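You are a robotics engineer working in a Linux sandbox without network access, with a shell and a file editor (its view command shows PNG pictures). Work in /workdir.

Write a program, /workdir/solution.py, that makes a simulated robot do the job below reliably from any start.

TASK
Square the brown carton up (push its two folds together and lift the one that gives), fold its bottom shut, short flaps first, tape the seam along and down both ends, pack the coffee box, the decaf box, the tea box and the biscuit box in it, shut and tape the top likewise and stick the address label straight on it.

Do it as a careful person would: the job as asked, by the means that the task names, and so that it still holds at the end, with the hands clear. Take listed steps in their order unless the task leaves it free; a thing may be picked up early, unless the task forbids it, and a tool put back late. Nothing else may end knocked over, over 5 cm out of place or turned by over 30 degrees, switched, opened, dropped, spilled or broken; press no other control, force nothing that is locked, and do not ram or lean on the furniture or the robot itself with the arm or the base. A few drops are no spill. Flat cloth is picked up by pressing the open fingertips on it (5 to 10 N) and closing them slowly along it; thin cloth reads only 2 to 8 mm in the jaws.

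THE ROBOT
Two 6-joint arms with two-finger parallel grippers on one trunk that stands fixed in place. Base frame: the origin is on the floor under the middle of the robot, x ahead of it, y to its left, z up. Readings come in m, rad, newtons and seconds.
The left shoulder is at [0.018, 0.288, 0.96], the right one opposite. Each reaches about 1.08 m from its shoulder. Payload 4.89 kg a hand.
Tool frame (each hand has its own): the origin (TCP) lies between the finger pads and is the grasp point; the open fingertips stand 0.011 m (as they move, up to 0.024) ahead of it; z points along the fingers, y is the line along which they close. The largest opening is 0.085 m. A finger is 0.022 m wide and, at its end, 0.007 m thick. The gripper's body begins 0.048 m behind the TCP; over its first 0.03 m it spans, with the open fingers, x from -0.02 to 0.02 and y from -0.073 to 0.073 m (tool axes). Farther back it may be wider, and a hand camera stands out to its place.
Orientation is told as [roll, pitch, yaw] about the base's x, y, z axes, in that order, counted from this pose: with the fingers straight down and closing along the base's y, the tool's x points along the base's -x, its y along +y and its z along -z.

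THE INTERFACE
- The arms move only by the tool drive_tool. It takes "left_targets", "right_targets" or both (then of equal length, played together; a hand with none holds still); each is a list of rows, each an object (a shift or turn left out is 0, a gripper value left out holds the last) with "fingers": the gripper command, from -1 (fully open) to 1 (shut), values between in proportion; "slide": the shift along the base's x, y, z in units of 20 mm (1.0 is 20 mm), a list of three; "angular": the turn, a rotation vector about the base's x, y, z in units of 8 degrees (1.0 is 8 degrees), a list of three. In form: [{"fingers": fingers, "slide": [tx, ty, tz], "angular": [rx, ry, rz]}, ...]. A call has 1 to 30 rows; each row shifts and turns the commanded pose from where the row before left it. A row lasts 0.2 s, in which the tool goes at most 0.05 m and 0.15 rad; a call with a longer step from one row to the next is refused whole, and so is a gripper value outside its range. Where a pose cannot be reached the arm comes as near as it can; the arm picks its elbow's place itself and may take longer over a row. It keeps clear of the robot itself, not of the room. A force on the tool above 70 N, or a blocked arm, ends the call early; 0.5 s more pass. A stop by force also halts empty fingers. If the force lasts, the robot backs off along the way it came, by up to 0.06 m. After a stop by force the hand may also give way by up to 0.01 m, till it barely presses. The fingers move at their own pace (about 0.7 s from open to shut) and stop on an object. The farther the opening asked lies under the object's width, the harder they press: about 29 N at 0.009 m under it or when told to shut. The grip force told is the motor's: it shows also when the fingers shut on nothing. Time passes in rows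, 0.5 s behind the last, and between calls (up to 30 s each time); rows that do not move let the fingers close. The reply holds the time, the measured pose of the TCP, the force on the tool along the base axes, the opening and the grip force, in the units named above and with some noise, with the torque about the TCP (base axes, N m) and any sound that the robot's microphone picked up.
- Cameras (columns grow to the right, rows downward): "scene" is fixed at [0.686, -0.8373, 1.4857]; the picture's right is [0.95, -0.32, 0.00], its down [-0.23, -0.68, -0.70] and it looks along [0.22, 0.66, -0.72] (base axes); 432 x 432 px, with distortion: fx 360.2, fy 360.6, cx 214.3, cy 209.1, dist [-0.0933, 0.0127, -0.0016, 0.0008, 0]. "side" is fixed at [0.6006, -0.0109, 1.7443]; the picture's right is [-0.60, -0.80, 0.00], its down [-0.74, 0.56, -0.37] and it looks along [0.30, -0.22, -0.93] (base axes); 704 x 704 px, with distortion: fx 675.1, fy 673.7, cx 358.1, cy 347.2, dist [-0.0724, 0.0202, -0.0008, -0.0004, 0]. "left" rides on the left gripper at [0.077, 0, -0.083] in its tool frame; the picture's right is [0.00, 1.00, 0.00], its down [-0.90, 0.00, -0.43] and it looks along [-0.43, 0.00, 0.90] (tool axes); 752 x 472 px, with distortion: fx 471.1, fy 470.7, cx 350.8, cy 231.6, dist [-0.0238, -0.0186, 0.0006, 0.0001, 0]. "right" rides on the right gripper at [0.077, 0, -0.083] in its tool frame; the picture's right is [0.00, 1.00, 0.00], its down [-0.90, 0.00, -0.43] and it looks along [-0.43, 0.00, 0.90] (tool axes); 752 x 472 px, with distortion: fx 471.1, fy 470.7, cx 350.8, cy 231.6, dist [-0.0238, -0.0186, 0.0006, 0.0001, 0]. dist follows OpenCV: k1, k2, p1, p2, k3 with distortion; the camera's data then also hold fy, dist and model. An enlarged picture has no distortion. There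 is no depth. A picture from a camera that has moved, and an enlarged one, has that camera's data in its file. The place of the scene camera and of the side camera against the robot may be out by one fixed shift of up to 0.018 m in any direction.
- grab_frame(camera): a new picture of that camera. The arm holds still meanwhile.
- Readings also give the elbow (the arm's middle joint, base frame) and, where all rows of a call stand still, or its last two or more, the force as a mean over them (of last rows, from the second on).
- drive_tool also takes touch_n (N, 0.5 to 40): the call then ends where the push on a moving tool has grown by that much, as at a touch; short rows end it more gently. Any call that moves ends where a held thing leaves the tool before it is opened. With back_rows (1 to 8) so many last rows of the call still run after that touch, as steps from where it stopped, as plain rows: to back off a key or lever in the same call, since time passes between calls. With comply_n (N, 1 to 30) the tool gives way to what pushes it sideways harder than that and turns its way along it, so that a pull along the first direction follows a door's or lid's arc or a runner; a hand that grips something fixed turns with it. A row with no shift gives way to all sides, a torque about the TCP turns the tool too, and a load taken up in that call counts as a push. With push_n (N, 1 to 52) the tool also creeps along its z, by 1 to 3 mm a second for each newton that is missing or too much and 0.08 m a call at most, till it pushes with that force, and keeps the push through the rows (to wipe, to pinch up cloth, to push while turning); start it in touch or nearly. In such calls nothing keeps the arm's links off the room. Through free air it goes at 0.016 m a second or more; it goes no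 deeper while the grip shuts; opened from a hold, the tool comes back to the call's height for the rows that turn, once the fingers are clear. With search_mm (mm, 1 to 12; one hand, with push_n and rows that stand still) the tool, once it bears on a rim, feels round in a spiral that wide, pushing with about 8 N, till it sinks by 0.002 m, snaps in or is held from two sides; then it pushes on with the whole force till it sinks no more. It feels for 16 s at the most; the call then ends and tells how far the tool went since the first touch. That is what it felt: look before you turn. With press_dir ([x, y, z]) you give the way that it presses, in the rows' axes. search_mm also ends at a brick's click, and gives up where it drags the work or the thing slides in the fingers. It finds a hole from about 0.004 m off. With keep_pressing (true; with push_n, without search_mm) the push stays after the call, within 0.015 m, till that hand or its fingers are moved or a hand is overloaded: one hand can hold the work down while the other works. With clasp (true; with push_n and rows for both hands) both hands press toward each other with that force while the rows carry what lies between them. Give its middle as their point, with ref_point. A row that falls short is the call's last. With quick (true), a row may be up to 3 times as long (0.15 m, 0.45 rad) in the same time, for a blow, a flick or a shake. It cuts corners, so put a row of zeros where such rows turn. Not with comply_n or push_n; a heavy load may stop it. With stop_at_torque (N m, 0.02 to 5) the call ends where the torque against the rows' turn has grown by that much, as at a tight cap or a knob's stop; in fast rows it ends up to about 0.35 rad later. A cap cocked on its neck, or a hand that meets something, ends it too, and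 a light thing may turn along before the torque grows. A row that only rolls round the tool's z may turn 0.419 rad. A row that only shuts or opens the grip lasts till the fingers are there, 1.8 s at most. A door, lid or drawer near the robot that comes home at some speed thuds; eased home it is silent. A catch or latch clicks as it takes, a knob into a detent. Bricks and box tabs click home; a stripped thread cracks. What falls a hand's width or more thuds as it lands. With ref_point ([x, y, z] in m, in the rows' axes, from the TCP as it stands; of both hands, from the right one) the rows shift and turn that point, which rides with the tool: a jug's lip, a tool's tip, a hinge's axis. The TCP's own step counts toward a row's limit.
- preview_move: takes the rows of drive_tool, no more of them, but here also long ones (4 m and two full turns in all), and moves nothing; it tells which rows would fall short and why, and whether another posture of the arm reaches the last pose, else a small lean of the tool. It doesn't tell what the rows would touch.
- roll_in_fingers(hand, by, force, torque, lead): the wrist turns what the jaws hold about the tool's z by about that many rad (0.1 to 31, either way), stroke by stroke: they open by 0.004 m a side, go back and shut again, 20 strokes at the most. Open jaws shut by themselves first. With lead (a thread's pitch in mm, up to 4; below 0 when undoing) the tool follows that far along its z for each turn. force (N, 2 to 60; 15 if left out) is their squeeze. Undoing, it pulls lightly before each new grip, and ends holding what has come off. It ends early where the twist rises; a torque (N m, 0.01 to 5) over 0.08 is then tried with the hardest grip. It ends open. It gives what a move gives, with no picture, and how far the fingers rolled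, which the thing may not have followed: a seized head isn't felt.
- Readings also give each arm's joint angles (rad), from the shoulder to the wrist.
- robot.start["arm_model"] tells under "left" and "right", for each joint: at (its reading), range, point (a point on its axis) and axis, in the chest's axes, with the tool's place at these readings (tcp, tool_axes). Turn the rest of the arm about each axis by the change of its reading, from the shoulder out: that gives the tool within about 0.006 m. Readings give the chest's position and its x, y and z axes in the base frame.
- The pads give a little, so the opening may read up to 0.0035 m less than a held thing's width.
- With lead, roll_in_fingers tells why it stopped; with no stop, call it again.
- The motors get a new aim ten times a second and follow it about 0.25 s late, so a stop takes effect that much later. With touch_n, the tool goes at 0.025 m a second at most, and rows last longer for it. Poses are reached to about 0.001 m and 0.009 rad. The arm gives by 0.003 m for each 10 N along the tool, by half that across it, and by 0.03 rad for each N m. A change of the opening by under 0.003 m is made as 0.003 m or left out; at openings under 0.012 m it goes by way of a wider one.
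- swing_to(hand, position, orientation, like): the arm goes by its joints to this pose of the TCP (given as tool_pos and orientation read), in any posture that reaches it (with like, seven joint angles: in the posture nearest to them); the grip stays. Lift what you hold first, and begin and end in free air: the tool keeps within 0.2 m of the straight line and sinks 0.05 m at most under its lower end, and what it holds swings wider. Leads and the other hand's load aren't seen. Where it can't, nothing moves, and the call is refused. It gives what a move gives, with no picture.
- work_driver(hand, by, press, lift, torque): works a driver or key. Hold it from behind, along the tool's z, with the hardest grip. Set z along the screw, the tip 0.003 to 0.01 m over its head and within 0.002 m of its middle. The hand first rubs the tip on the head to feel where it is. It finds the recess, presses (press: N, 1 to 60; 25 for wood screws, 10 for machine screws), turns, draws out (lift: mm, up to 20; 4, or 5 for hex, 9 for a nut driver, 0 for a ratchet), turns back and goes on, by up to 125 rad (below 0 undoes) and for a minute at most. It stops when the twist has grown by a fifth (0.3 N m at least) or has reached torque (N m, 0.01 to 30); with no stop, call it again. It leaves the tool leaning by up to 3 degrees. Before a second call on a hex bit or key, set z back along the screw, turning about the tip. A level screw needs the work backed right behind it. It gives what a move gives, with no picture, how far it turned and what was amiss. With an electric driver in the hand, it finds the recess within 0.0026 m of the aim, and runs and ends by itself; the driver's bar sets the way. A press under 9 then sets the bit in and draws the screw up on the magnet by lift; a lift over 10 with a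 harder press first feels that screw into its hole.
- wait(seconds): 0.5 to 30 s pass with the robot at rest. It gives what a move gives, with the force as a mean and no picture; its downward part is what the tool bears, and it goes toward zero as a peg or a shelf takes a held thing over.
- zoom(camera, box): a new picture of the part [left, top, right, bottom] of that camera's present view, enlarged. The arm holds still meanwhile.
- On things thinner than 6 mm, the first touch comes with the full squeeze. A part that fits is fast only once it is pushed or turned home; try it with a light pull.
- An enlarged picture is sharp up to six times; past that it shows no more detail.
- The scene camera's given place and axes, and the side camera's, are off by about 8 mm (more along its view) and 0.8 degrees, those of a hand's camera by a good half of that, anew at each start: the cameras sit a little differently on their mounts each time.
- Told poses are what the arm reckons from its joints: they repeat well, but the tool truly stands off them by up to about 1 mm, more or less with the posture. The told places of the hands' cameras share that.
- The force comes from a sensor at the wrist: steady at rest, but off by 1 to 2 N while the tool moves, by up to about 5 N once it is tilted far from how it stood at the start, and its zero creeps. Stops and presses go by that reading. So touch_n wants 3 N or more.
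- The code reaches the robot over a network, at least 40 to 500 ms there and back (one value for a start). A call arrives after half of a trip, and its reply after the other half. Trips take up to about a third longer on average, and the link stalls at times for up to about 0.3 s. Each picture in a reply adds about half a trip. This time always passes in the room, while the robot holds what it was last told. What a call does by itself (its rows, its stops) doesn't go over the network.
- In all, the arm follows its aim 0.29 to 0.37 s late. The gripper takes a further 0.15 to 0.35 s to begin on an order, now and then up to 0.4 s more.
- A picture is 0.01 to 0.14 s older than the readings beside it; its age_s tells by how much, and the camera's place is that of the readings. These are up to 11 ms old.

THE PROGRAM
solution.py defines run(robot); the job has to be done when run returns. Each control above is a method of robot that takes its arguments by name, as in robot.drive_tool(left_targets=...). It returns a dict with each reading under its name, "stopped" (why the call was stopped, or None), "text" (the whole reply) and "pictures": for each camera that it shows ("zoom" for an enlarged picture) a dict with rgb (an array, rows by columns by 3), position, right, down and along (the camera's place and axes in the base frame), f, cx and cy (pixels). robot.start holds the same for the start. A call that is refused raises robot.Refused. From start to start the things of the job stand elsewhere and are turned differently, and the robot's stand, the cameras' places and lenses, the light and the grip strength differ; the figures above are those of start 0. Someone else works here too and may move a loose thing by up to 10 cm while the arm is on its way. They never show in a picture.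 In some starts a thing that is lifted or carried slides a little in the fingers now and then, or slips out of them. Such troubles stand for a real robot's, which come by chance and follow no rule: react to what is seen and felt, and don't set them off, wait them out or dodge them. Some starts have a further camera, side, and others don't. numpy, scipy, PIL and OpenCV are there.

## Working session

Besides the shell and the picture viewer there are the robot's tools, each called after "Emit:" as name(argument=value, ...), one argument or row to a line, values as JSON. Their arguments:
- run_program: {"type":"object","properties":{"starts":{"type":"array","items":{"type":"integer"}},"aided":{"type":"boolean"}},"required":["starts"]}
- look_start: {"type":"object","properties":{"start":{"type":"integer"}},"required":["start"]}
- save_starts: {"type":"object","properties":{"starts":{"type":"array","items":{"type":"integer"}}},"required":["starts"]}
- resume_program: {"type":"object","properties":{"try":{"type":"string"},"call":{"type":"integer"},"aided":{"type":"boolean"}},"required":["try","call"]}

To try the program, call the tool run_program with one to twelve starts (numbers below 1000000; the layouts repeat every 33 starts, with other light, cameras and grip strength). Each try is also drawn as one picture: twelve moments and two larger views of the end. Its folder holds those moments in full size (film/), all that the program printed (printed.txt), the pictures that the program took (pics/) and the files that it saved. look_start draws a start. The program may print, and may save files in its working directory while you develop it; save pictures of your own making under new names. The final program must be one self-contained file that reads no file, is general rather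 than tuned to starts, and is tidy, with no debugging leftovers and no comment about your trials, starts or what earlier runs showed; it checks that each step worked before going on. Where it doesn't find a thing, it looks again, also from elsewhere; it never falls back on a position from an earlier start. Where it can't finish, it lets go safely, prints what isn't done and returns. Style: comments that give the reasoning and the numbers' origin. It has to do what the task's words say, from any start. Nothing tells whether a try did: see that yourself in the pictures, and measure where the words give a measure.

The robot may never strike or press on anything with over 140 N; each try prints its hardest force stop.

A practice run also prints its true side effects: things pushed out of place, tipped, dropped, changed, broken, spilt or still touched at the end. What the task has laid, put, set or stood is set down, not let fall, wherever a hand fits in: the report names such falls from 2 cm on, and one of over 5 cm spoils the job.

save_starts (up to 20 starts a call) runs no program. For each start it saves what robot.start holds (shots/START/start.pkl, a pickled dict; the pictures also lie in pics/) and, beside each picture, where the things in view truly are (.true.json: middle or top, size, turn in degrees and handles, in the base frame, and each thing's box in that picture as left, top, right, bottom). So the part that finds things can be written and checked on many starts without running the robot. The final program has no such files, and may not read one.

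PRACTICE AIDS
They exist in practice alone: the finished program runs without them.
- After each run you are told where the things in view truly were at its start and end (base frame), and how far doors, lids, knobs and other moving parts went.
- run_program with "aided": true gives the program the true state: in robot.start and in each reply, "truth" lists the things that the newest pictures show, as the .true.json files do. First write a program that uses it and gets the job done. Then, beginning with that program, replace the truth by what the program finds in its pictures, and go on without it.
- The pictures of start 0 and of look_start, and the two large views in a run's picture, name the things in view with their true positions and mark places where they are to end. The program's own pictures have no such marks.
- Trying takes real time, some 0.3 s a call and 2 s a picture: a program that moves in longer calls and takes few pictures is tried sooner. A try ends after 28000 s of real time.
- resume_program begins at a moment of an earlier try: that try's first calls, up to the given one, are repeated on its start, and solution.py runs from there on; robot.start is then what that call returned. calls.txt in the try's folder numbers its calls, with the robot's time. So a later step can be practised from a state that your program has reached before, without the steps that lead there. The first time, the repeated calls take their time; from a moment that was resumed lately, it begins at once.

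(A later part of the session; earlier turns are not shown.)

View /workdir/m.png

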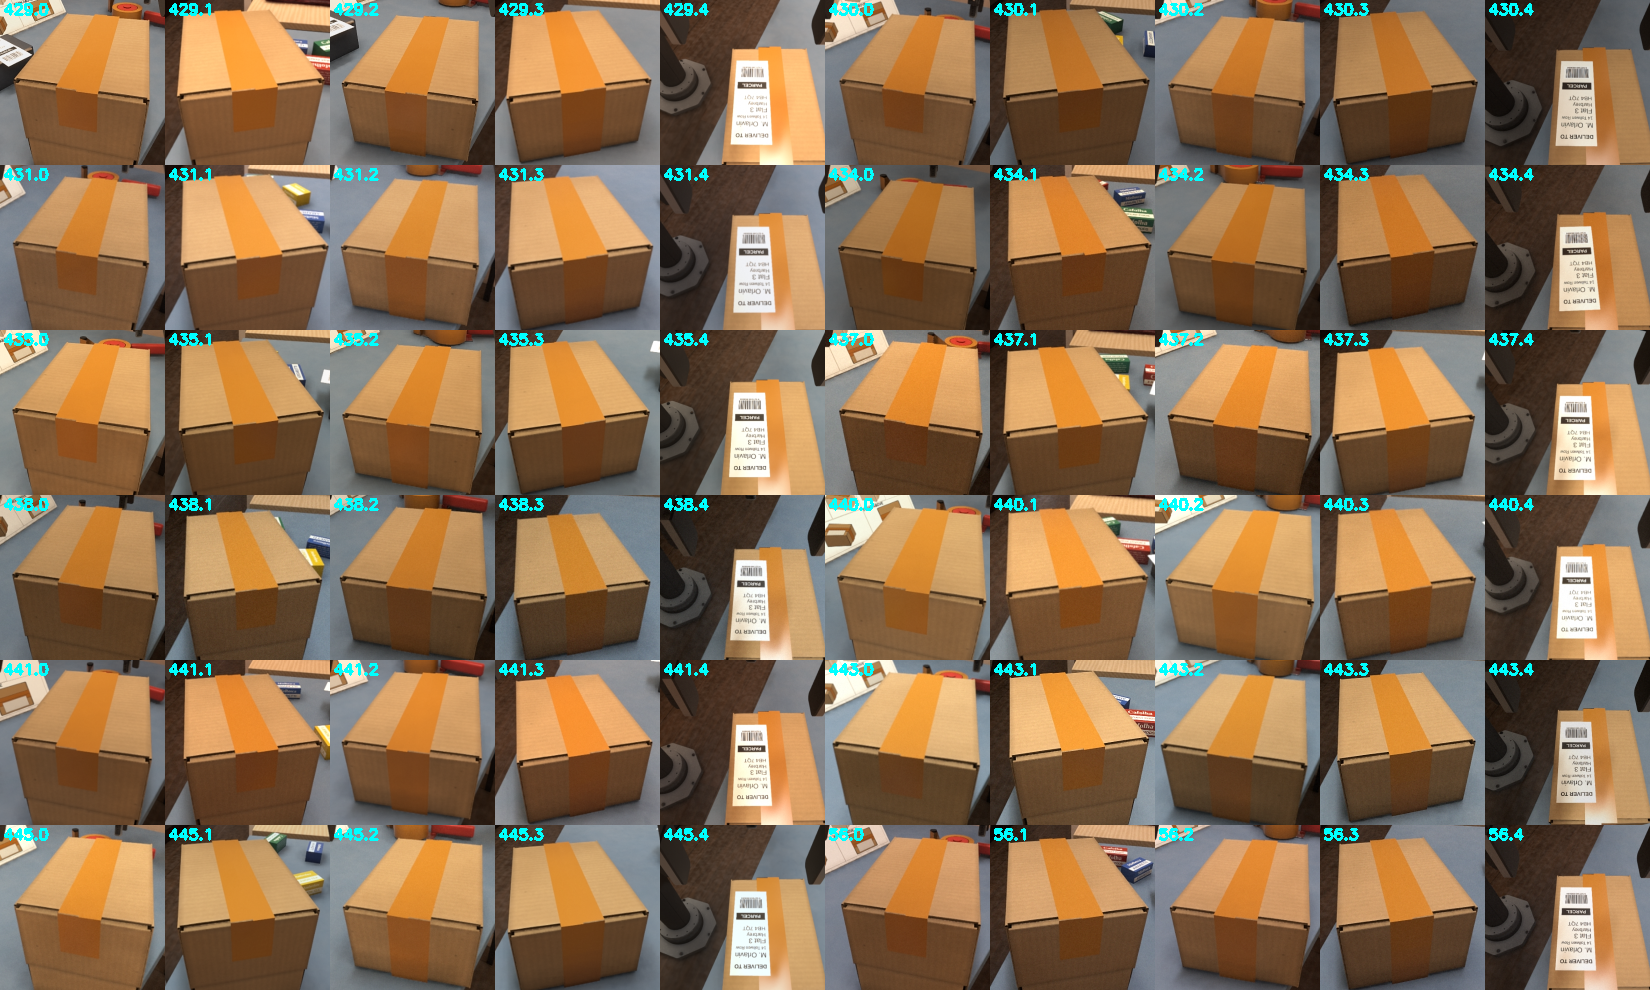

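```bash
cd /workdir && sed -n 215,470p src/d_job.py
```

```text
        On its side a box shows nearly the same outline as lying flat, so that has to fit clearly better.
        """
        length, width, height = flat = BOXES[name]
        label = self.label.points(box_parts((LABEL_LONG + 0.01, LABEL_WIDE + 0.01, 0), LABEL_HEIGHT)[0])
        pictures, fits = [picture.without([label]) for picture in pictures], []  # its white would pass for a box's
        for (area, base), size in itertools.product(grounds, (flat, (length, height, width), (width, height, length))):
            place, agreement = self.eyes.find(name, pictures, area, box_parts(size, base))
            fits.append((agreement - 0.06 * (size != flat), Box(Place(place.at(z=base), place.yaw), size)))
        agreement, box = max(fits, key=lambda fit: fit[0])
        return box if agreement > SEEN else None

    def search_box(self, name, point):
        """Look for a box that may have tumbled, and may lie on card or on another box."""
        is_open = self.shape.kind == "upright"

        def views():
            for near in [point] + [self.carton.origin] * is_open:
                below = Place((*near[:2], self.eyes.height), 0)
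                hands = [hand if SIDE[hand] * near[1] > -0.3 else OTHER[hand] for hand in HANDS]  # one arm alone reaches the bench's ends
                yield ([self.look(hand, below.at(-0.04, y, 0.42), below.at(0.03)) for hand, y in zip(hands, (0.06, -0.06))],
                       centred_block(below, 0.36, 0.4, 0))
            for shift in OVERVIEWS:
                yield self.overview(shift), self.bench

        for pictures, area in views():
            grounds = [(area, 0)] + [(area, 0.01)] * (self.shape.kind == "flat")
            grounds += [(box.block(), box.size[2]) for other, box in self.boxes.items() if other != name]
            grounds += [(self.inside(), 2 * CARD + base) for base in (0, BOXES["coffee"][2])] * is_open
            box = self.find_box(name, pictures, grounds)
            if box:
                return box
        raise Trouble(f"the {name} box is not to be seen")

    def see_carton(self, *shapes):
        """Measure the carton from both sides. Tells whether it is of the kind of the first shape."""
        pictures, shapes = [], shapes or self.shape.foldings()
        for back, out, up in ((0.15, 0.22, 0.4), (0.22, 0.08, 0.46)):
            base = Place(self.carton.origin + Z * shapes[0].middle * 0.8, 0)
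            for hand in HANDS:  # aimed a little high, since the fingers hide the picture's far part
                pictures.append(self.look(hand, base.at(-back, SIDE[hand] * out, up), base.at(0, 0, 0.07),
                                          -SIDE[hand] * math.degrees(math.atan2(out, back))))
            found = self.eyes.carton(pictures, self.bench.place.origin, self.carton, shapes)
            if found:
                self.carton, self.shape = found
                return self.shape.kind == shapes[0].kind
        raise Trouble("the carton does not look as it should")

    # ------------------------------------------------------------ boxes

    def inside(self):
        return centred_block(self.carton, 2 * HALF_WIDE, 2 * HALF_LONG, 0)

    def in_carton(self, box):
        return self.shape.kind == "upright" and bool(np.all(np.abs(self.carton.local(box.place.origin)[:2]) < (HALF_WIDE, HALF_LONG)))

    def box_grasps(self, name, upright=False, box=None, spare=0.0):
        """For each hand that can take a box across its width, its best pose in the box's axes; the better hand first.

        The hand stands 12 mm off the middle toward its camera, which is what lets it set the box
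        near the carton's end, and takes only the top 22 mm, which keeps its knuckles high.
        """
        place, (_, width, height) = box = box or self.boxes[name]
        around, scored = self.obstacles(name), []
        # Other boxes give way a little and open flaps more; each time that the hand has met something, it asks for more room.
        tight = spare + 0.004 * min(self.bumps[name], 2) - (0.012 if self.in_carton(box) else 0.002)
        leans = [(0, 0)] if upright else itertools.product((0, 12, -12, 24, -24, 36, -36), (0, 6, -6, 12, -12))
        for (pitch, tilt), spin, hand, wider in itertools.product(leans, (0, 180), HANDS, (0.02, 0.012)):
            axes = rot(Z, spin) @ rot(X, tilt) @ rot(Y, pitch) @ DOWN
            grasp = tip_at(rot(Z, spin) @ vec(-0.012, 0, height - 0.022), axes, width)._replace(w=width + wider)
            pose = place.pose(grasp)
            if in_reach(hand, pose, 0.012 + spare) and in_reach(hand, moved(pose, Z * 0.06), 0.006 + spare):
                balls = arm_balls(hand, pose)
                room = min(block.gap(balls) for block in around)
                if room > tight:
                    scored.append((min(room, 0.006) * 1000 + wider * 100 - abs(pitch) / 8 - abs(tilt) / 2
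                                   - abs(posture(hand, pose).q[5]) / 3, hand, grasp))
        grasps = {}
        for _, hand, grasp in sorted(scored, key=lambda entry: -entry[0]):
            grasps.setdefault(hand, grasp)
        return grasps

    def take_box(self, name, hand, upright=False):
        """Look at a box from close by and lift it. Tells whether it is in the hand."""
        arms, before = self.arms, self.boxes[name]
        length, width, height = before.size
        lift = 0.2 if self.in_carton(before) else 0.06
        pose = before.place.pose(self.box_grasps(name, upright)[hand])
        self.travel(hand, self.above(hand, pose._replace(w=OPEN), lift + 0.09), room=0.2)
        box = self.find_box(name, [self.snap(hand)], [(centred_block(before.place, 0.25, 0.25, 0), before.place.origin[2] - self.eyes.height)])
        if box:
            self.boxes[name] = box
            grasp = self.box_grasps(name, upright).get(hand)
            if grasp is None or box.size != before.size or not box.place.near(before.place, 0.025, 20, 180):
                return False
            pose = box.place.pose(grasp)
            self.travel(hand, self.above(hand, pose, lift - 0.015), room=0.08)
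            blocked = arms.follow({hand: [moved(pose, Z * 0.045), pose]}, step=0.005, touch=8)
            core = corners((-1, 0, 1), (-1, 1), (0, 1)) * (length / 2 - 0.012, width / 2 - 0.012, height - 0.024) + Z * 0.012
            # 4 mm under its width holds the box with little more than the least force of the jaws.
            taken = not blocked and arms.take(hand, width, width - 0.004, np.c_[(core - grasp.p) @ grasp.R, np.full(len(core), 0.014)])
            self.bumps[name] = self.bumps[name] + 1 if blocked else 0
            if taken:
                self.carried = Carried(name, hand, grasp._replace(w=width - 0.004), self.boxes.pop(name))
                pose = pose._replace(w=width - 0.004)
            else:
                arms.grip(hand, pose.w)
            arms.follow({hand: [moved(arms.aim[hand], Z * 0.03), self.above(hand, pose, lift)]}, step=0.015)
            if taken:
                return True
        self.boxes[name] = self.search_box(name, before.place.origin)
        return False

    def set_down(self, pose, opening, force=3.5, lowest=0.05):
        """Lower what is carried until it stands, at a pose of the hand or at most so much lower, and open."""
        arms, hand = self.arms, self.carried.hand
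        stands = arms.feel(hand, pose, -Z, force=force) is not None or arms.shift(hand, -Z * 0.04, step=0.004, touch=force)
        if not stands or arms.aim[hand].p[2] < pose.p[2] - lowest:
            raise Trouble(f"the {self.carried.name} does not come to stand where it should")
        arms.load[hand] = self.carried = None
        arms.grip(hand, opening)

    def free_places(self, length, width, near, keep_clear=(), but=None):
        """Places on the bench where there is room for a rectangle, the nearest first."""
        around = self.obstacles(but)[1:] + [centred_block(self.carton, 0.15, 0.22, 0.1), *keep_clear,
                                            Block(self.gun_home or self.gun, (-0.08, -0.08, 0), (0.24, 0.14, 0.1))]  # where the gun swings
        xs, ys = np.arange(0.06, 0.34, 0.015), np.arange(self.bench.low[1] + 0.06, self.bench.high[1] - 0.055, 0.015)
        points = sorted((self.bench.place.at(x, y) for x in xs for y in ys), key=lambda p: np.linalg.norm(p - near))
        for point, yaw in itertools.product(points, (0, 90, 180, 270)):
            outline = centred_block(Place(point, yaw), length, width, 0).foot()
            if all(block.gap(outline) > 0 for block in around):
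                yield Place(point, yaw)

    def parking(self, carried, keep_clear):
        """The nearest place for a box where it can be taken upright again, and the hand's pose there; or None.

        A box that has tumbled is set on its edge, tipped past its balance, so that it ends flat.
        """
        name, hand, grasp, box = carried
        length, width, height = box.size
        if box.tumbled:
            tip = rot(X, 50)
            grasp, width = Pose(tip @ (grasp.p + Y * width / 2) + Y * height / 2, tip @ grasp.R, grasp.w), height
        around = self.obstacles(name)
        for place in self.free_places(length + 0.016, width + 0.05, box.place.origin, keep_clear, but=name):
            pose = place.pose(grasp)
            if (in_reach(hand, moved(pose, Z * 0.06), 0.025) and is_free(hand, pose._replace(w=box.size[1] + 0.02), around)
                    and self.box_grasps(name, True, Box(place, BOXES[name]), spare=0.01)):
                return place, pose
        return None

    def move_box(self, name, keep_clear):
        """Put a box out of the way, flat on the bench and where it can be taken upright."""
        grasps = self.box_grasps(name)
        if not grasps:
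            return self.drag_box(name)
        hand = next((hand for hand, grasp in grasps.items()
                     if self.parking(Carried(name, hand, grasp, self.boxes[name]), keep_clear)), None)
        if hand is None:
            raise Trouble(f"no room for the {name} box")
        if self.take_box(name, hand):
            self.park_box(keep_clear)

    def park_box(self, keep_clear):
        name, hand, grasp, box = self.carried
        for _ in range(12):
            place, pose = self.parking(self.carried, keep_clear) or (box.place, box.place.pose(grasp))
            if self.make_way(hand, moved(pose, Z * 0.05), 0.08):
                break
            keep_clear = [*keep_clear, centred_block(place, 0.02, 0.02, 0.1)]
        self.travel(hand, moved(pose, Z * 0.05), room=0.08, step=0.03)
        self.set_down(pose, box.size[1] + 0.016)
        self.boxes[name] = Box(place, BOXES[name])
        self.arms.shift(hand, Z * 0.02 - pose.R[:, 2] * 0.045, step=0.015)
        if box.tumbled:
            self.boxes[name] = self.search_box(name, place.origin)

    def drag(self, hand, pose, way, force):
        """Draw a thing along the bench with a fingertip on its top, pressing by a force more than it takes to feel that."""
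        self.travel(hand, moved(pose, Z * 0.04), room=0.15)
        if self.arms.feel(hand, moved(pose, Z * 0.005), -Z) is not None:
            self.arms.shift(hand, -Z * force * GIVE, step=0.003)
            self.arms.shift(hand, way, step=0.008)
        self.arms.shift(hand, Z * 0.04)

    def drag_box(self, name):
        """Draw a box that lies too far off nearer."""
        place, size = box = self.boxes[name]
        hand = min(HANDS, key=lambda h: np.linalg.norm(place.origin - SHOULDER[h]))
        outline, around = box.block().foot(), self.obstacles(name)[1:]
        back = unit((SHOULDER[hand] - place.origin) * (1, 1, 0))
        way = max((rot(Z, angle) @ back * 0.07 for angle in (0, 20, -20, 40, -40, 60, -60)),
                  key=lambda by: min(0.01, *(block.gap(outline + (*(by * share), 0))
                                             for block in around for share in (0.5, 1))))
        top = place.at(z=size[2]) - back * 0.008
        self.drag(hand, tip_at(top, leaning_to_reach(hand, [top + Z * 0.04], DOWN, 0.0), 0.0), way, 7.5)
        self.boxes[name], self.bumps[name] = self.search_box(name, place.origin + way), 0

    def clear(self, zones):
        """Move the boxes out of some blocks of the bench, and lay those flat that have tumbled."""
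        for _ in range(14):
            gaps = {name: min(zone.gap(box.block().foot()) for zone in zones) for name, box in self.boxes.items()}
            amiss = [name for name, box in self.boxes.items()
                     if gaps[name] <= 0 or box.tumbled or box.place.origin[2] > self.eyes.height + 0.003]
            if not amiss:
                return
            self.move_box(min(amiss, key=lambda name: (not self.box_grasps(name), gaps[name])), zones)
        raise Trouble("the boxes stay in the way")

    def work_zone(self):
        """Room for the flat carton at the work spot and for the fingers at its folds; later, for it to stand."""
        if self.shape.kind == "upright":
            return centred_block(self.carton, 0.17, 0.24, 0.1)
        return Block(self.spot, (-0.14, -0.31, 0), (0.14, 0.19, 0.1))

    def seat(self):
        """The end of the carton where the next box goes, and the height of its underside."""
        return (1, -1)[len(self.packed) % 2], 2 * CARD + (BOXES["coffee"][2] if len(self.packed) >= 2 else 0)

    def lies_well(self, box):
        """Whether a box in the carton lies low enough, and leaves room for those still to come."""
        side, floor = self.seat()
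        x, y, z = self.carton.local(box.place.points(box_parts(box.size)[0])).T
        aside = (side * y).min() > -0.003
        if len(self.packed) >= 2:
            return z.max() < HALF_SHUT + SHORT_HINGE and (len(self.packed) == 3 or aside)
        return not box.tumbled and z.min() < floor + 0.01 and aside and abs(x.mean()) < 0.02

    def put_in(self):
        """Set the carried box on its seat, and see how it has come to lie."""
        name, hand, grasp, _ = self.carried
        arms, (side, floor) = self.arms, self.seat()
        # The camera goes toward the carton's middle; the boxes' ends stay 10 mm apart.
        place = Place(self.carton.at(0, side * 0.05, floor), self.carton.yaw - side * 90 * np.sign(grasp.R[0, 0]))
        pose, rim = place.pose(grasp), HALF_SHUT + HALF_TUBE - floor
        self.travel(hand, self.above(hand, pose, rim + 0.025), room=0.15, step=0.03)
        if arms.follow({hand: [self.above(hand, pose, rim - 0.07), moved(pose, Z * 0.03)]}, step=0.005, touch=8):
            raise Trouble(f"the {name} box does not go in")
        self.set_down(pose, BOXES[name][1] + 0.012, lowest=floor - CARD)  # any lower, it would stand on the bench
        self.boxes[name], pose = Box(place, BOXES[name]), pose._replace(w=arms.aim[hand].w)
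        arms.follow({hand: [self.above(hand, pose, rim - 0.07), self.above(hand, pose, rim + 0.01)]}, step=0.02)
        self.boxes[name] = self.find_box(name, [self.snap(hand)], [(self.inside(), floor)]) or self.boxes[name]

    def pack(self):
        """Two stacks of two on the carton's middle line: only there do the knuckles fit in."""
        self.settle()
        for name in list(BOXES)[len(self.packed):]:
            for _ in range(10):
                if self.in_carton(self.boxes[name]) and (self.lies_well(self.boxes[name]) or not self.box_grasps(name)):
                    break
                self.clear([centred_block(self.carton, 0.15, 0.22, 0.1)])
                grasps = self.box_grasps(name, upright=True)
                if not grasps:
                    self.move_box(name, [self.work_zone()])
                elif self.take_box(name, next(iter(grasps)), upright=True):
                    self.put_in()
            else:
```

```bash
cd /workdir && sed -n 225,420p runs/069_start438/calls.txt | cut -c1-150 | awk 'NR%1==0' | head -200 | cut -c1-110 | tr -s ' ' | paste - - | cut -c1-200 | head -100
```

```text
225 623.2 s drive_tool	226 627.2 s drive_tool
227 627.3 s grab_frame	228 641.1 s drive_tool
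229 645.7 s drive_tool	230 645.8 s grab_frame
231 651.8 s drive_tool	232 651.9 s grab_frame
233 656.0 s drive_tool	234 661.0 s drive_tool
235 661.1 s grab_frame	236 674.7 s drive_tool
237 679.4 s drive_tool	238 679.5 s grab_frame
239 685.4 s drive_tool	240 685.5 s grab_frame
241 689.6 s drive_tool	242 693.8 s drive_tool
243 693.9 s grab_frame	244 706.8 s drive_tool
245 711.4 s drive_tool	246 711.5 s grab_frame
247 717.3 s drive_tool	248 717.4 s grab_frame
249 721.6 s drive_tool	250 725.6 s drive_tool
251 725.7 s grab_frame	252 738.9 s drive_tool
253 743.5 s drive_tool	254 743.6 s grab_frame
255 749.4 s drive_tool	256 749.5 s grab_frame
257 753.6 s drive_tool	258 757.8 s drive_tool
259 757.9 s grab_frame	260 771.1 s drive_tool
261 775.7 s drive_tool	262 775.8 s grab_frame
263 781.8 s drive_tool	264 781.9 s grab_frame
265 786.0 s drive_tool	266 790.2 s drive_tool
267 790.3 s grab_frame	268 803.8 s drive_tool
269 808.5 s drive_tool	270 808.5 s grab_frame
271 814.9 s drive_tool	272 815.0 s grab_frame
273 819.1 s drive_tool	274 823.1 s drive_tool
275 823.2 s grab_frame	276 837.0 s drive_tool
277 841.6 s drive_tool	278 841.7 s grab_frame
279 847.8 s drive_tool	280 847.9 s grab_frame
281 852.0 s drive_tool	282 856.2 s drive_tool
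283 856.3 s grab_frame	284 869.4 s drive_tool
285 874.0 s drive_tool	286 874.1 s grab_frame
287 880.0 s drive_tool	288 880.1 s grab_frame
289 884.2 s drive_tool	290 888.2 s drive_tool
291 888.3 s grab_frame	292 900.8 s drive_tool
293 905.4 s drive_tool	294 905.5 s grab_frame
295 911.3 s drive_tool	296 911.4 s grab_frame
297 915.5 s drive_tool	298 919.5 s drive_tool
299 919.6 s grab_frame	300 931.3 s drive_tool
301 932.3 s drive_tool	302 936.5 s drive_tool
303 940.7 s drive_tool	304 940.8 s grab_frame
305 943.7 s drive_tool	306 943.8 s grab_frame
307 947.2 s drive_tool	308 947.3 s grab_frame
309 953.0 s drive_tool	310 953.1 s grab_frame
311 957.2 s drive_tool	312 962.2 s drive_tool
313 962.3 s grab_frame	314 975.4 s drive_tool
315 980.0 s drive_tool	316 980.1 s grab_frame
317 986.1 s drive_tool	318 986.2 s grab_frame
319 990.3 s drive_tool	320 994.4 s drive_tool
321 994.5 s grab_frame	322 1007.1 s drive_tool
323 1011.7 s drive_tool	324 1011.8 s grab_frame
325 1017.7 s drive_tool	326 1017.8 s grab_frame
327 1022.0 s drive_tool	328 1026.0 s drive_tool
329 1026.1 s grab_frame	330 1038.2 s drive_tool
331 1042.8 s drive_tool	332 1042.9 s grab_frame
333 1048.6 s drive_tool	334 1048.7 s grab_frame
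335 1052.8 s drive_tool	336 1056.9 s drive_tool
337 1057.0 s grab_frame	338 1068.8 s drive_tool
339 1073.6 s drive_tool	340 1073.7 s grab_frame
341 1079.3 s drive_tool	342 1079.4 s grab_frame
343 1083.5 s drive_tool	344 1087.5 s drive_tool
345 1087.6 s grab_frame	346 1099.5 s drive_tool
347 1104.1 s drive_tool	348 1104.2 s grab_frame
349 1109.8 s drive_tool	350 1109.9 s grab_frame
351 1114.1 s drive_tool	352 1118.1 s drive_tool
353 1118.2 s grab_frame	354 1130.3 s drive_tool
355 1134.9 s drive_tool	356 1135.0 s grab_frame
357 1140.9 s drive_tool	358 1141.0 s grab_frame
359 1145.1 s drive_tool	360 1149.1 s drive_tool
361 1149.2 s grab_frame	362 1162.7 s drive_tool
363 1167.4 s drive_tool	364 1167.5 s grab_frame
365 1173.4 s drive_tool	366 1173.5 s grab_frame
367 1177.6 s drive_tool	368 1181.6 s drive_tool
369 1181.7 s grab_frame	370 1194.3 s drive_tool
371 1199.0 s drive_tool	372 1199.0 s grab_frame
373 1204.8 s drive_tool	374 1205.0 s grab_frame
375 1209.1 s drive_tool	376 1213.1 s drive_tool
377 1213.2 s grab_frame	378 1226.7 s drive_tool
379 1231.3 s drive_tool	380 1231.4 s grab_frame
381 1237.3 s drive_tool	382 1237.4 s grab_frame
383 1241.5 s drive_tool	384 1245.5 s drive_tool
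385 1245.6 s grab_frame	386 1257.5 s drive_tool
387 1258.5 s drive_tool	388 1262.8 s drive_tool
389 1266.8 s drive_tool	390 1266.9 s grab_frame
391 1269.8 s drive_tool	392 1269.9 s grab_frame
393 1273.3 s drive_tool	394 1273.4 s grab_frame
395 1277.1 s drive_tool	396 1280.1 s drive_tool
397 1282.1 s drive_tool	398 1284.1 s drive_tool
399 1287.0 s drive_tool	400 1294.0 s drive_tool
401 1299.0 s drive_tool	402 1305.0 s drive_tool
403 1307.7 s drive_tool	404 1309.1 s drive_tool
405 1311.5 s drive_tool	406 1311.6 s grab_frame
407 1320.4 s drive_tool	408 1321.8 s drive_tool
409 1321.9 s grab_frame	410 1325.5 s drive_tool
411 1328.4 s drive_tool	412 1330.0 s drive_tool
413 1332.0 s drive_tool	414 1336.9 s drive_tool
415 1342.9 s drive_tool	416 1345.7 s drive_tool
417 1347.1 s drive_tool	418 1349.5 s drive_tool
419 1349.6 s grab_frame	420 1354.9 s drive_tool
```

```bash
cd /workdir && ls runs/069_start438/pics | grep png | tr '\n' ' ' | cut -c1-2500; echo; sed -n 185,226p runs/069_start438/calls.txt | paste - - - | cut -c1-200; sed -n 470,480p src/d_job.py; grep -n "def find\b" -A62 src/c_eyes.py
```

```text
000_left.png 000_right.png 000_scene.png 000_side.png 002_left.png 005_left.png 007_right.png 012_right.png 016_left.png 018_right.png 020_right.png 027_left.png 041_left.png 043_right.png 055_left.png 058_right.png 079_left.png 082_right.png 092_left.png 095_right.png 097_left.png 099_right.png 131_left.png 133_right.png 135_right.png 143_left.png 188_left.png 191_right.png 193_left.png 195_right.png 204_left.png 206_right.png 208_left.png 210_right.png 219_left.png 221_right.png 223_left.png 225_right.png 228_left.png 242_left.png 246_right.png 260_right.png 263_left.png 265_left.png 268_right.png 272_left.png 274_left.png 277_right.png 281_left.png 283_left.png 286_right.png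 289_left.png 292_left.png 295_right.png 298_left.png 300_left.png 304_right.png 307_left.png 309_left.png 312_right.png 316_left.png 318_left.png 321_right.png 324_left.png 327_left.png 330_right.png 333_left.png 335_left.png 338_right.png 342_left.png 344_left.png 347_right.png 352_left.png 354_right.png 356_left.png 359_left.png 362_right.png 365_left.png 367_left.png 370_right.png 374_left.png 376_left.png 379_right.png 382_left.png 384_left.png 387_right.png 391_left.png 393_left.png 396_right.png 399_left.png 401_left.png 404_right.png 408_left.png 410_left.png 413_right.png 416_left.png 418_left.png 421_right.png 425_left.png 427_left.png 430_right.png 433_left.png 435_left.png 438_right.png 444_left.png 446_right.png 448_left.png 460_left.png 463_left.png 474_left.png 476_left.png 478_right.png 505_left.png 507_right.png 509_right.png 517_left.png 559_left.png 561_right.png 563_left.png 565_right.png 567_left.png 575_right.png 593_right.png 

185 504.7 s drive_tool	186 504.8 s grab_frame	187 505.9 s drive_tool
188 506.0 s grab_frame	189 509.2 s drive_tool	190 509.2 s grab_frame
191 513.1 s drive_tool	192 516.1 s drive_tool	193 517.7 s drive_tool
194 519.7 s drive_tool	195 522.6 s drive_tool	196 529.5 s drive_tool
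197 531.3 s drive_tool	198 538.1 s drive_tool	199 539.7 s drive_tool
200 542.4 s drive_tool	201 543.8 s drive_tool	202 546.8 s drive_tool
203 546.9 s grab_frame	204 557.4 s drive_tool	205 559.4 s drive_tool
206 565.2 s drive_tool	207 565.4 s grab_frame	208 569.4 s drive_tool
209 572.3 s drive_tool	210 573.9 s drive_tool	211 575.9 s drive_tool
212 582.8 s drive_tool	213 584.8 s drive_tool	214 591.6 s drive_tool
215 593.2 s drive_tool	216 595.9 s drive_tool	217 597.3 s drive_tool
218 600.3 s drive_tool	219 600.4 s grab_frame	220 608.0 s drive_tool
221 612.7 s drive_tool	222 612.8 s grab_frame	223 619.0 s drive_tool
224 619.1 s grab_frame	225 623.2 s drive_tool	226 627.2 s drive_tool
            else:
                raise Trouble(f"the {name} box could not be packed")
            del self.boxes[name]
            self.packed.append(name)

    # ------------------------------------------------------------ squaring

    def choose_spot(self):
        """As far to the right, away from the boxes, as the left arm and the gun allow."""
        edge = self.bench.place
        for y in np.arange(-0.2, 0.1, 0.01):
321:    def find(self, name, pictures, area, parts=None):
322-        """Where a thing lies, with its middle over a block, and how well the pictures agree with that."""
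323-        parts = parts or PARTS[name]
324-        view, shown = (self.top_view(pictures, images, parts[0][:, 2].max()) for images in (
325-            [picture.evidence(name, 0.6) for picture in pictures], [picture.clear.astype(np.float32) for picture in pictures]))
326-        reach = int(np.linalg.norm(np.vstack(parts)[:, :2], axis=1).max() / self.CELL) + 5
327-        cells = area.place.local(level_grid(self.XS, self.YS, 0))[..., :2]
328-        allowed = np.all((cells > area.low[:2]) & (cells < area.high[:2]), axis=-1)
329-        yaws, matches = range(0, 360, 5) if name == "gun" else range(-90, 90, 5), []
330-        for yaw in yaws:
331-            foot = np.zeros((2 * reach + 1, 2 * reach + 1), np.uint8)
332-            for part in parts:
333-                cells = (part @ rot(Z, yaw).T)[:, 1::-1] / self.CELL + reach
334-                cv2.fillConvexPoly(foot, cv2.convexHull(np.round(cells).astype(np.int32)), 1)
335-            ring = cv2.dilate(foot, np.ones((7, 7))) - foot
336-            match, share = (cv2.filter2D(image, -1, kernel, borderType=cv2.BORDER_CONSTANT) for image, kernel in (
337-                (view, foot / foot.sum() - 0.7 * ring / ring.sum()), (shown, foot / foot.sum())))
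338-            matches.append(match * (share > 0.65))  # any corner of the right colour fits an outline that is mostly hidden
339-        match, best_yaw = allowed * np.max(matches, axis=0), np.argmax(matches, axis=0)
340-        images, fits = [picture.evidence(name) for picture in pictures], []
341-        for _ in range(3):  # from above, the gun's hub can pass for the red box: try the runners-up too
342-            row, column = np.unravel_index(match.argmax(), match.shape)
343-            values, _, agreement = self.fit(pictures, images, lambda values: [self.place(values).points(part) for part in parts],
344-                                            (self.XS[row], self.YS[column], yaws[best_yaw[row, column]]), (0.006, 0.006, 4))
345-            place = self.place(values)
346-            agreement = agreement if self.is_no_paper(name, pictures, place, parts) else -1.0
347-            fits.append((place, agreement))
348-            cv2.circle(match, (int(column), int(row)), 12, 0, -1)
349-            if agreement > 0.8 or match.max() < 0.4:
350-                break
351-        return max(fits, key=lambda fit: fit[1])
352-
353-    def gun(self, pictures, area):
354-        """Where the gun lies and in which way, or None. The way that accounts for the most red and orange wins."""
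355-        reds = [picture.evidence("gun") for picture in pictures]
356-        images = [np.maximum(red, picture.evidence("tape")) for picture, red in zip(pictures, reds)]
357-
358-        def shown(values, parts):
359-            """The evidence within the gun's outline, but for what its plate hides."""
360-            *coloured, plate = map(self.place(values).points, parts)
361-            outward = np.cross(plate[1] - plate[0], plate[2] - plate[0])
362-            return np.concatenate([image[picture.clear & (picture.outline(coloured) > picture.outline(
363-                [plate] * int((picture.position - plate[0]) @ outward > 0)))] for picture, image in zip(pictures, images)])
364-
365-        handle, fits = self.find("gun", pictures, area, [HANDLE])[0], []
366-        for lie, turn in itertools.product(GUN_LIES, (0, 180)):
367-            parts = gun_parts(lie)
368-            values, total = climb(lambda values: shown(values, parts).sum(), (*handle.origin[:2], handle.yaw + turn), (0.012, 0.012, 6), 3)
369-            fits.append((total, total / max(len(shown(values, parts)), 1), values, lie))
370-        _, filled, values, lie = max(fits, key=lambda fit: fit[0])
371-        self.last = filled, [int(fit[0]) for fit in fits]
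372-        if lie == "flat":  # the red alone has the sharper edges
373-            values = self.fit(pictures, reds, lambda values: list(map(self.place(values).points, PARTS["gun"])), values, (0.004, 0.004, 2))[0]
374-        return (self.place(values), lie) if filled > SEEN else None
375-
376-    def carton(self, pictures, edge, guess, shapes):
377-        """The place and shape that fit best, starting from a guess and some shapes, or None."""
378-        images, fits = [picture.evidence("carton", edge=edge) for picture in pictures], []
379-        for shape in shapes:
380-            shear = [shape.shear] if shape.kind in ("tube", "inverted") and shape.near < 90 else []
381-
382-            def sheared(values):
383-                return shape._replace(shear=float(np.clip(values[3], 10, 135))) if shear else shape
```

```bash
cd /workdir && python3 - <<'EOF'
import cv2,numpy as np
d='runs/069_start438/pics/'
n=['263_left','265_left','268_right','272_left','274_left','277_right','281_left','444_left','448_left']
ims=[]
for k in n:
    im=cv2.resize(cv2.imread(d+k+'.png'),(564,354),interpolation=cv2.INTER_AREA); cv2.putText(im,k,(3,20),0,0.7,(255,255,0),2); ims.append(im)
cv2.imwrite('m.png',np.vstack([np.hstack(ims[i:i+3]) for i in range(0,9,3)]))
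EOF
```

```text
(no output)
```

View /workdir/m.png

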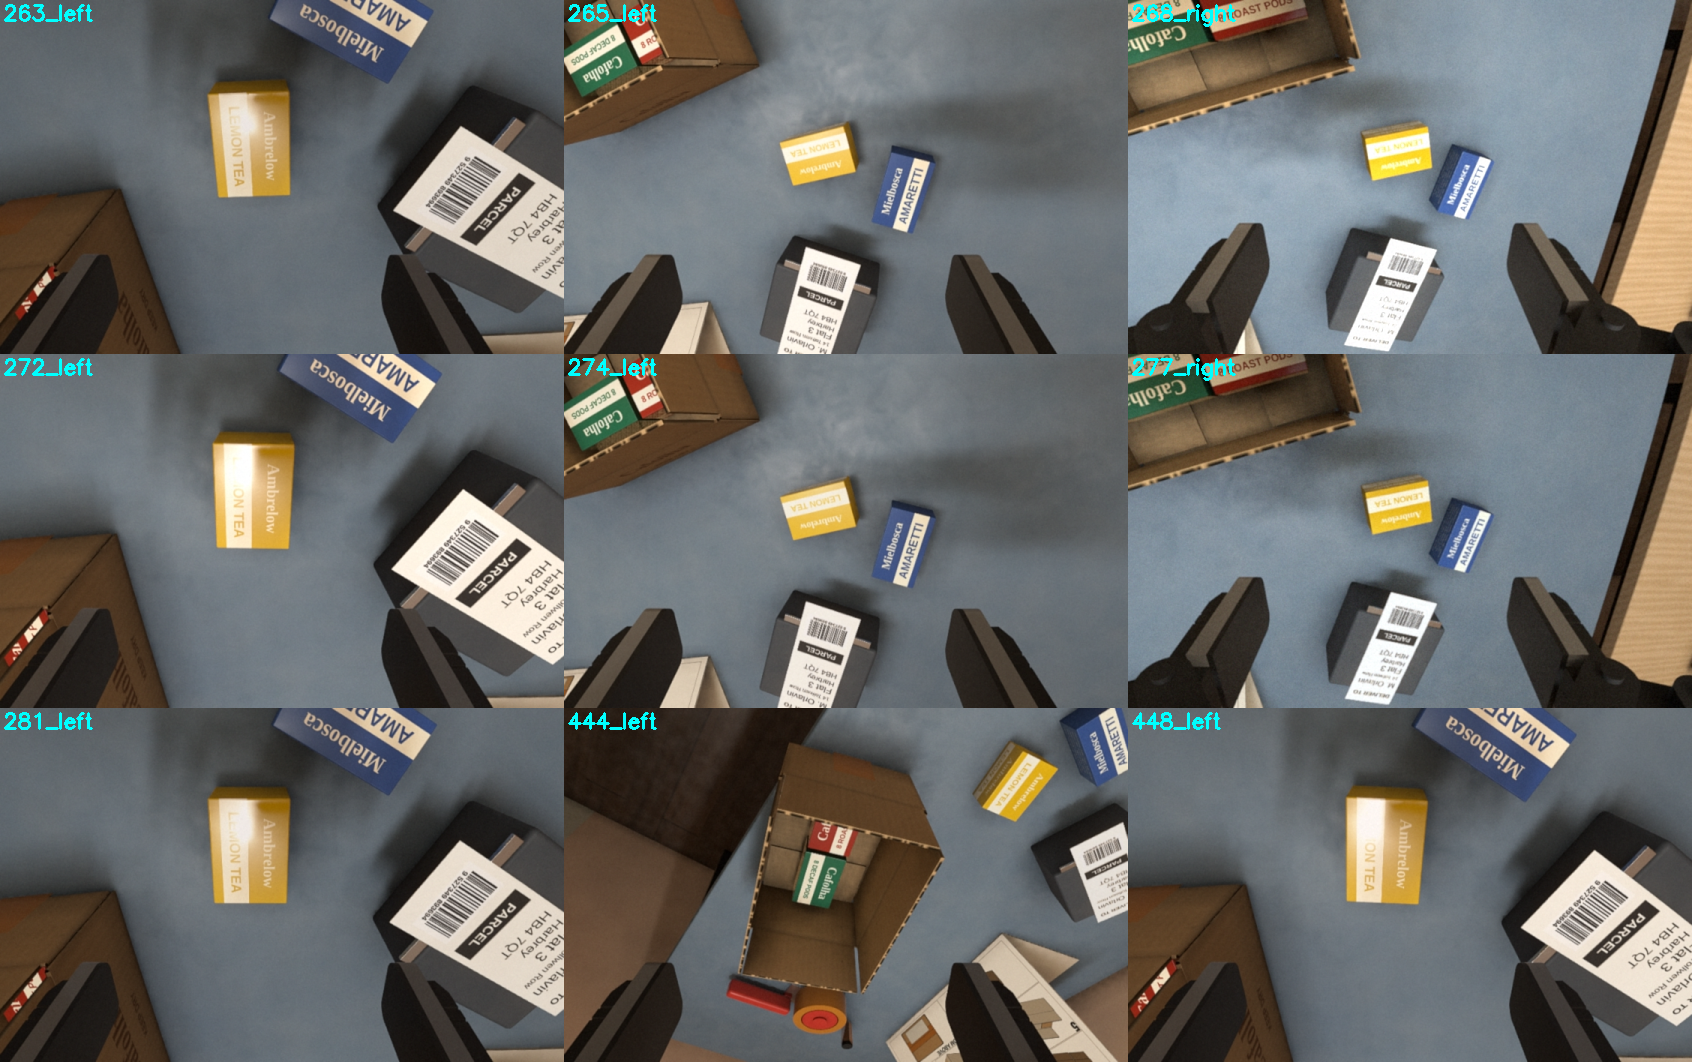

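```bash
cd /workdir && sed -n 1,205p src/c_eyes.py; cat dev/lab.py | head -40
```

```text
# ---------------------------------------------------------------- seeing

BENCH_GUESS = 0.74  # an ordinary bench's height, until it has been felt
SEEN = 0.55  # a thing counts as seen from this agreement on; wrong fits stay below it, right ones reach 0.7 to 0.95
CAMERA = vec(0.077, 0, -0.083)  # on the hand, in the tool's axes
CAMERA_AXES = np.c_[(0, 1, 0), (-0.9021, 0, -0.4315), (-0.4315, 0, 0.9021)]  # right, down, along

# Hue (middle, half range) and the chroma from which it counts, both against the bench's grey.
COLOURS = {"coffee": (-30, 19, 0.2), "decaf": (85, 32, 0.14), "tea": (36, 14, 0.3), "biscuit": (200, 35, 0.16),
           "carton": (10, 11, 0.38), "gun": (-32, 19, 0.55), "tape": (2, 22, 0.72), "gun and tape": (-15, 35, 1.15)}


def camera_pose(eye, target, spin=0.0):
    """The pose of an open hand whose camera stands at eye and looks at target."""
    along = unit(target - eye)
    right = rot(Z, spin) @ Y
    right = unit(right - along * (right @ along))
    axes = Rotation.from_matrix(np.c_[right, np.cross(along, right), along] @ CAMERA_AXES.T).as_matrix()
    return Pose(eye - axes @ CAMERA, axes, OPEN)


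def ramp(value, low, high):
    return np.clip((value - low) / (high - low), 0, 1)


def corners(xs, ys, zs):
    return np.array(list(itertools.product(xs, ys, zs)), float)


class Shape(namedtuple("Shape", "kind shear short near far", defaults=[90.0, 0.0, 0.0, 0.0])):
    """How the carton lies and is folded.

    kind: "flat", "tube" (lying open), "inverted" (standing on its top flaps), "lying" (with the
    bottom shut and facing away) or "upright". shear is the angle between its walls; short, near
    and far tell how far the upper flaps of a standing carton are folded in.
    """

    @property
    def middle(self):
        """The height of the middle of the walls."""
        return {"flat": 0.0055, "inverted": HALF_TUBE, "upright": HALF_SHUT}.get(self.kind, HALF_WIDE * sin(self.shear) + CARD)

    def parts(self):
        """The corners of its convex parts, in its own axes."""
        if self.kind == "flat":
            return [corners((-HALF_TUBE, HALF_TUBE), (-HALF_FLAT, HALF_FLAT), (0.001, 0.01))]
        wide, long, skew = HALF_WIDE * sin(self.shear) + CARD, HALF_LONG + CARD, HALF_WIDE * cos(self.shear)
        if self.kind in ("tube", "lying"):
            back = HALF_TUBE if self.kind == "tube" else HALF_SHUT
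            return [np.vstack([corners((-HALF_TUBE, back), (-long - s * skew, long - s * skew), [wide + s * wide]) for s in (-1, 1)])]
        ends = {s: (-long - s * skew, long - s * skew) for s in (-1, 1)}
        parts = [np.vstack([corners([s * wide], ends[s], (0, self.middle + LONG_HINGE)) for s in ends])]
        for s, angle in ((-1, self.near), (1, self.far)):
            parts.append(np.vstack([corners([s * (HALF_WIDE * sin(self.shear) + CARD * cos(angle) - r * sin(angle))],
                                            np.add(ends[s], (CARD, -CARD)),
                                            [self.middle + LONG_HINGE + CARD * sin(angle) + r * cos(angle)]) for r in (0, FLAP)]))
        for end in (0, 1):
            inward = 1 - 2 * end
            parts.append(np.array([(s * (wide - 2 * CARD), ends[s][end] + inward * r * sin(self.short),
                                    self.middle + SHORT_HINGE + r * cos(self.short)) for s in ends for r in (0, FLAP)]))
        return parts

    def blocks(self, place):
        """Its bounding block or, when it stands open, those of its four sides."""
        points = np.vstack(self.parts())
        low, high = points.min(0) * (1, 1, 0), points.max(0)
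        if self.kind != "upright" or self.near or self.far:
            return [Block(place, low, high)]
        return [Block(place, low + inward * (high - low - CARD), high) for inward in (X, Y)] + [
            Block(place, low, high - inward * (high - low - CARD)) for inward in (X, Y)]

    def foldings(self):
        """What it may look like: a long flap stands open, has sprung halfway back or is taped down."""
        if self.kind not in ("inverted", "upright"):
            return [self]
        return [self._replace(short=88 if near else 0, near=near, far=far) for near in (0, 48) for far in (0, 48)] + [
            Shape(self.kind, 90, 90, 90, 90)]


def box_parts(size, base=0.0):
    length, width, height = size
    return [corners((-length / 2, length / 2), (-width / 2, width / 2), (base, base + height))]


def wheel(middle, radius, zs):
    return np.array([middle + (radius * cos(a), radius * sin(a), z) for a in range(0, 360, 20) for z in zs])


HANDLE = corners((-0.065, 0.063), (-HANDLE_WIDTH / 2, HANDLE_WIDTH / 2), (0.015, 0.043))
ROLL = wheel(GUN_HUB, 0.056, (-0.024, 0.024))
# The convex parts of each thing that show its colour; of the gun, the red handle and hub.
PARTS = {"gun": [HANDLE, wheel(GUN_HUB, 0.036, [0.027])], "carton": Shape("flat").parts(),
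         "label": box_parts((LABEL_LONG, LABEL_WIDE, 0), LABEL_HEIGHT), **{name: box_parts(BOXES[name]) for name in BOXES}}
# A gun that has fallen comes to rest in one of these ways: turned so far about its handle, and pitched.
GUN_LIES = {"flat": (0, 0), "upturned": (180, 0), "on its roll": (-90, -22), "on its roller": (90, 7)}


def gun_parts(lie):
    """The handle, the roll, the tape on its way to the roller and the steel plate, as they lie on the bench."""
    tape = np.array([(x, y, z) for x, y in ((0.165, -0.028), (0.226, -0.046)) for z in (0.005, 0.053)])
    plate = np.array([(0.045, -0.017, 0), (0.045, 0.038, 0), (0.153, 0.039, 0), (0.23, -0.037, 0)])
    roll, pitch = GUN_LIES[lie]
    parts = [(part - Z * GUN_HUB[2]) @ (rot(Y, pitch) @ rot(X, roll)).T for part in (HANDLE, ROLL, tape, plate)]
    return [part - Z * np.vstack(parts)[:, 2].min() for part in parts]


def climb(score, start, steps, halvings=5):
    """The best values near start, found by trying a step each way, with ever smaller steps."""
    best, steps = np.array(start, float), np.array(steps, float)
    top = score(best)
    for _ in range(halvings + 1):
        for _ in range(25):
            before = best
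            for step in np.diag(steps):
                for trial in (best + step, best - step):
                    value = score(trial)
                    if value > top:
                        best, top = trial, value
                        break
            if best is before:
                break
        steps /= 2
    return best, top


class Picture:
    """An undistorted picture of a hand camera, with its colours measured against the bench."""

    def __init__(self, hand, data, mount, pose, balls):
        """pose is that of the camera's hand, and balls stand for the other arm."""
        self.hand = hand
        self.lens = np.array([[data["f"], 0, data["cx"]], [0, data.get("fy", data["f"]), data["cy"]], [0, 0, 1]])
        self.rgb = cv2.undistort(data["rgb"], self.lens, np.asarray(data.get("dist", np.zeros(5)), float))
        self.told = np.asarray(data["position"], float), np.c_[data["right"], data["down"], data["along"]]
        self.remount(mount)
        inner, tip = pose.w / 2 - 0.003, tip_length(pose.w) + 0.003
        fingers = [corners((-x, x), (s * inner, s * outer), zs) @ pose.R.T + pose.p for s in (1, -1)
                   for x, outer, zs in ((0.014, inner + 0.015, (tip - 0.04, tip)), (0.022, 0.076, (-0.05, tip - 0.03)))]
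        clear = 1 - self.outline(fingers)
        for *centre, radius in balls:
            x, y, depth = (centre - self.position) @ self.axes
            if depth > radius + 0.012:
                size = data["f"] * (radius + 0.007) * math.hypot(x, y, depth) / depth ** 2
                cv2.circle(clear, tuple(map(int, self.project(centre))), int(size), 0, -1)
        self.clear = clear > 0
        red, green, blue = np.log(cv2.GaussianBlur(self.rgb.astype(np.float32), (0, 0), 0.9) + 8).transpose(2, 0, 1)
        shades = np.stack([red - blue, 2 * green - red - blue, (red + green + blue) / 3])
        grey = self.clear & (np.abs(shades[0] + 0.1) < 0.25) & (np.abs(shades[1]) < 0.2) & (shades[2] > 4.2)
        bench = np.median(shades[:, grey], axis=1) if grey.any() else vec(0, 0, 5)
        warm, green, self.light = shades - bench[:, None, None].astype(np.float32)
        self.hue, self.chroma = np.degrees(np.arctan2(green, warm)), np.hypot(warm, green)

    def remount(self, mount):
        """Correct the told place of the camera by a shift and a turn in its own axes."""
        position, axes = self.told
        self.position, self.axes = position + axes @ mount[:3], axes @ Rotation.from_rotvec(mount[3:]).as_matrix()

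    def project(self, points):
        seen = (np.asarray(points) - self.position) @ self.axes @ self.lens.T
        return seen[..., :2] / np.maximum(seen[..., 2:], 0.02)

    def rays(self, pixels):
        rays = np.c_[pixels, np.ones(len(pixels))] @ np.linalg.inv(self.lens).T @ self.axes.T
        return rays / np.linalg.norm(rays, axis=1, keepdims=True)

    def sample(self, image, grid):
        """The image's values at a grid of points; 0 where the picture does not show them."""
        return cv2.remap(image, self.project(grid).astype(np.float32), None, cv2.INTER_LINEAR)

    def outline(self, parts):
        mask = np.zeros(self.rgb.shape[:2], np.uint8)
        for part in parts:
            cv2.fillConvexPoly(mask, cv2.convexHull(np.round(self.project(part) * 16).astype(np.int32)), 1, shift=4)
        return mask

    def without(self, parts):
        """A copy in which what lies within an outline counts as hidden."""
        picture = copy.copy(self)
        picture.clear = self.clear & (self.outline(parts) == 0)
        return picture

    def white(self):
        top = max(0.25, np.percentile(self.light[self.clear], 99.7))
        return ramp(self.light, 0.4 * top, 0.7 * top) * ramp(self.chroma, 0.5, 0.35)

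    def beyond(self, point):
        """The pixels that look past a line along y, such as the bench's edge."""
        a, b, c = np.cross(point - self.position, Y) @ self.axes @ np.linalg.inv(self.lens)
        rows, columns = np.indices(self.clear.shape)
        return a * columns + b * rows + c > 0

    def evidence(self, name, white=0.8, edge=None):
        """For each pixel, from -1 to 1, how much it looks like the thing; 0 where it is hidden."""
        if name == "bench":
            like = ramp(self.chroma, 0.35, 0.22) * ramp(self.light, -0.75, -0.5)
        elif name == "label":
            like = cv2.morphologyEx(self.white(), cv2.MORPH_CLOSE, np.ones((5, 5)))
        else:
            hue, spread, chroma = COLOURS[name]
            if name == "carton":  # card looks yellower where its red is overexposed, and in deep shade
                spread = spread + 20 * np.maximum(ramp(self.rgb[..., 0], 235, 250), ramp(self.light, -0.9, -1.5)) * (self.hue > hue)
            like = ramp(self.chroma, 0.6 * chroma, 1.4 * chroma) * ramp(np.abs(wrap(self.hue - hue)), spread + 3, spread - 3)
            if name in BOXES:  # each has a white band, and its top can glare
"""Test bed for finding the label on its feeder, on the pictures of all whole runs."""
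import sys,json,os; sys.path.insert(0,'/workdir/dev')
from vis import *
LAY=pickle.load(open('/workdir/dev/lay2.pkl','rb'))
def load(f):
    d=common.loadpic(f); hand='left' if 'left' in f else 'right'
    R=np.c_[d['right'],d['down'],d['along']]@CAMERA_AXES.T
    pose=Pose(np.array(d['position'])-R@CAMERA,R,OPEN)
    return Picture(hand,d,np.zeros(6),pose,[])
def cases(pattern='0[45689]*'):
    for d in sorted(glob.glob('/workdir/runs/'+pattern)):
        if '_start' not in d or 'from' in d: continue
        try: n=int(d.split('_start')[1])
        except ValueError: continue
        L=LAY[n%33]; true=Place((*L['label'][:2],0.74),L['label'][2])
        fs=[f for f in sorted(glob.glob(d+'/pics/*.png')) if not os.path.basename(f).startswith('000') and ('left' in f or 'right' in f)]
        close=[]
        for f in fs[7:]:
            j=json.load(open(f[:-4]+'.json'))
            if np.linalg.norm(true.at(-0.17,0,0.3)-j['position'])<0.04 and abs(np.dot(j['along'],unit(true.at(z=0.075)-j['position']))-1)<0.01: close.append(f)
        yield d,L,true,fs[:7],close
```

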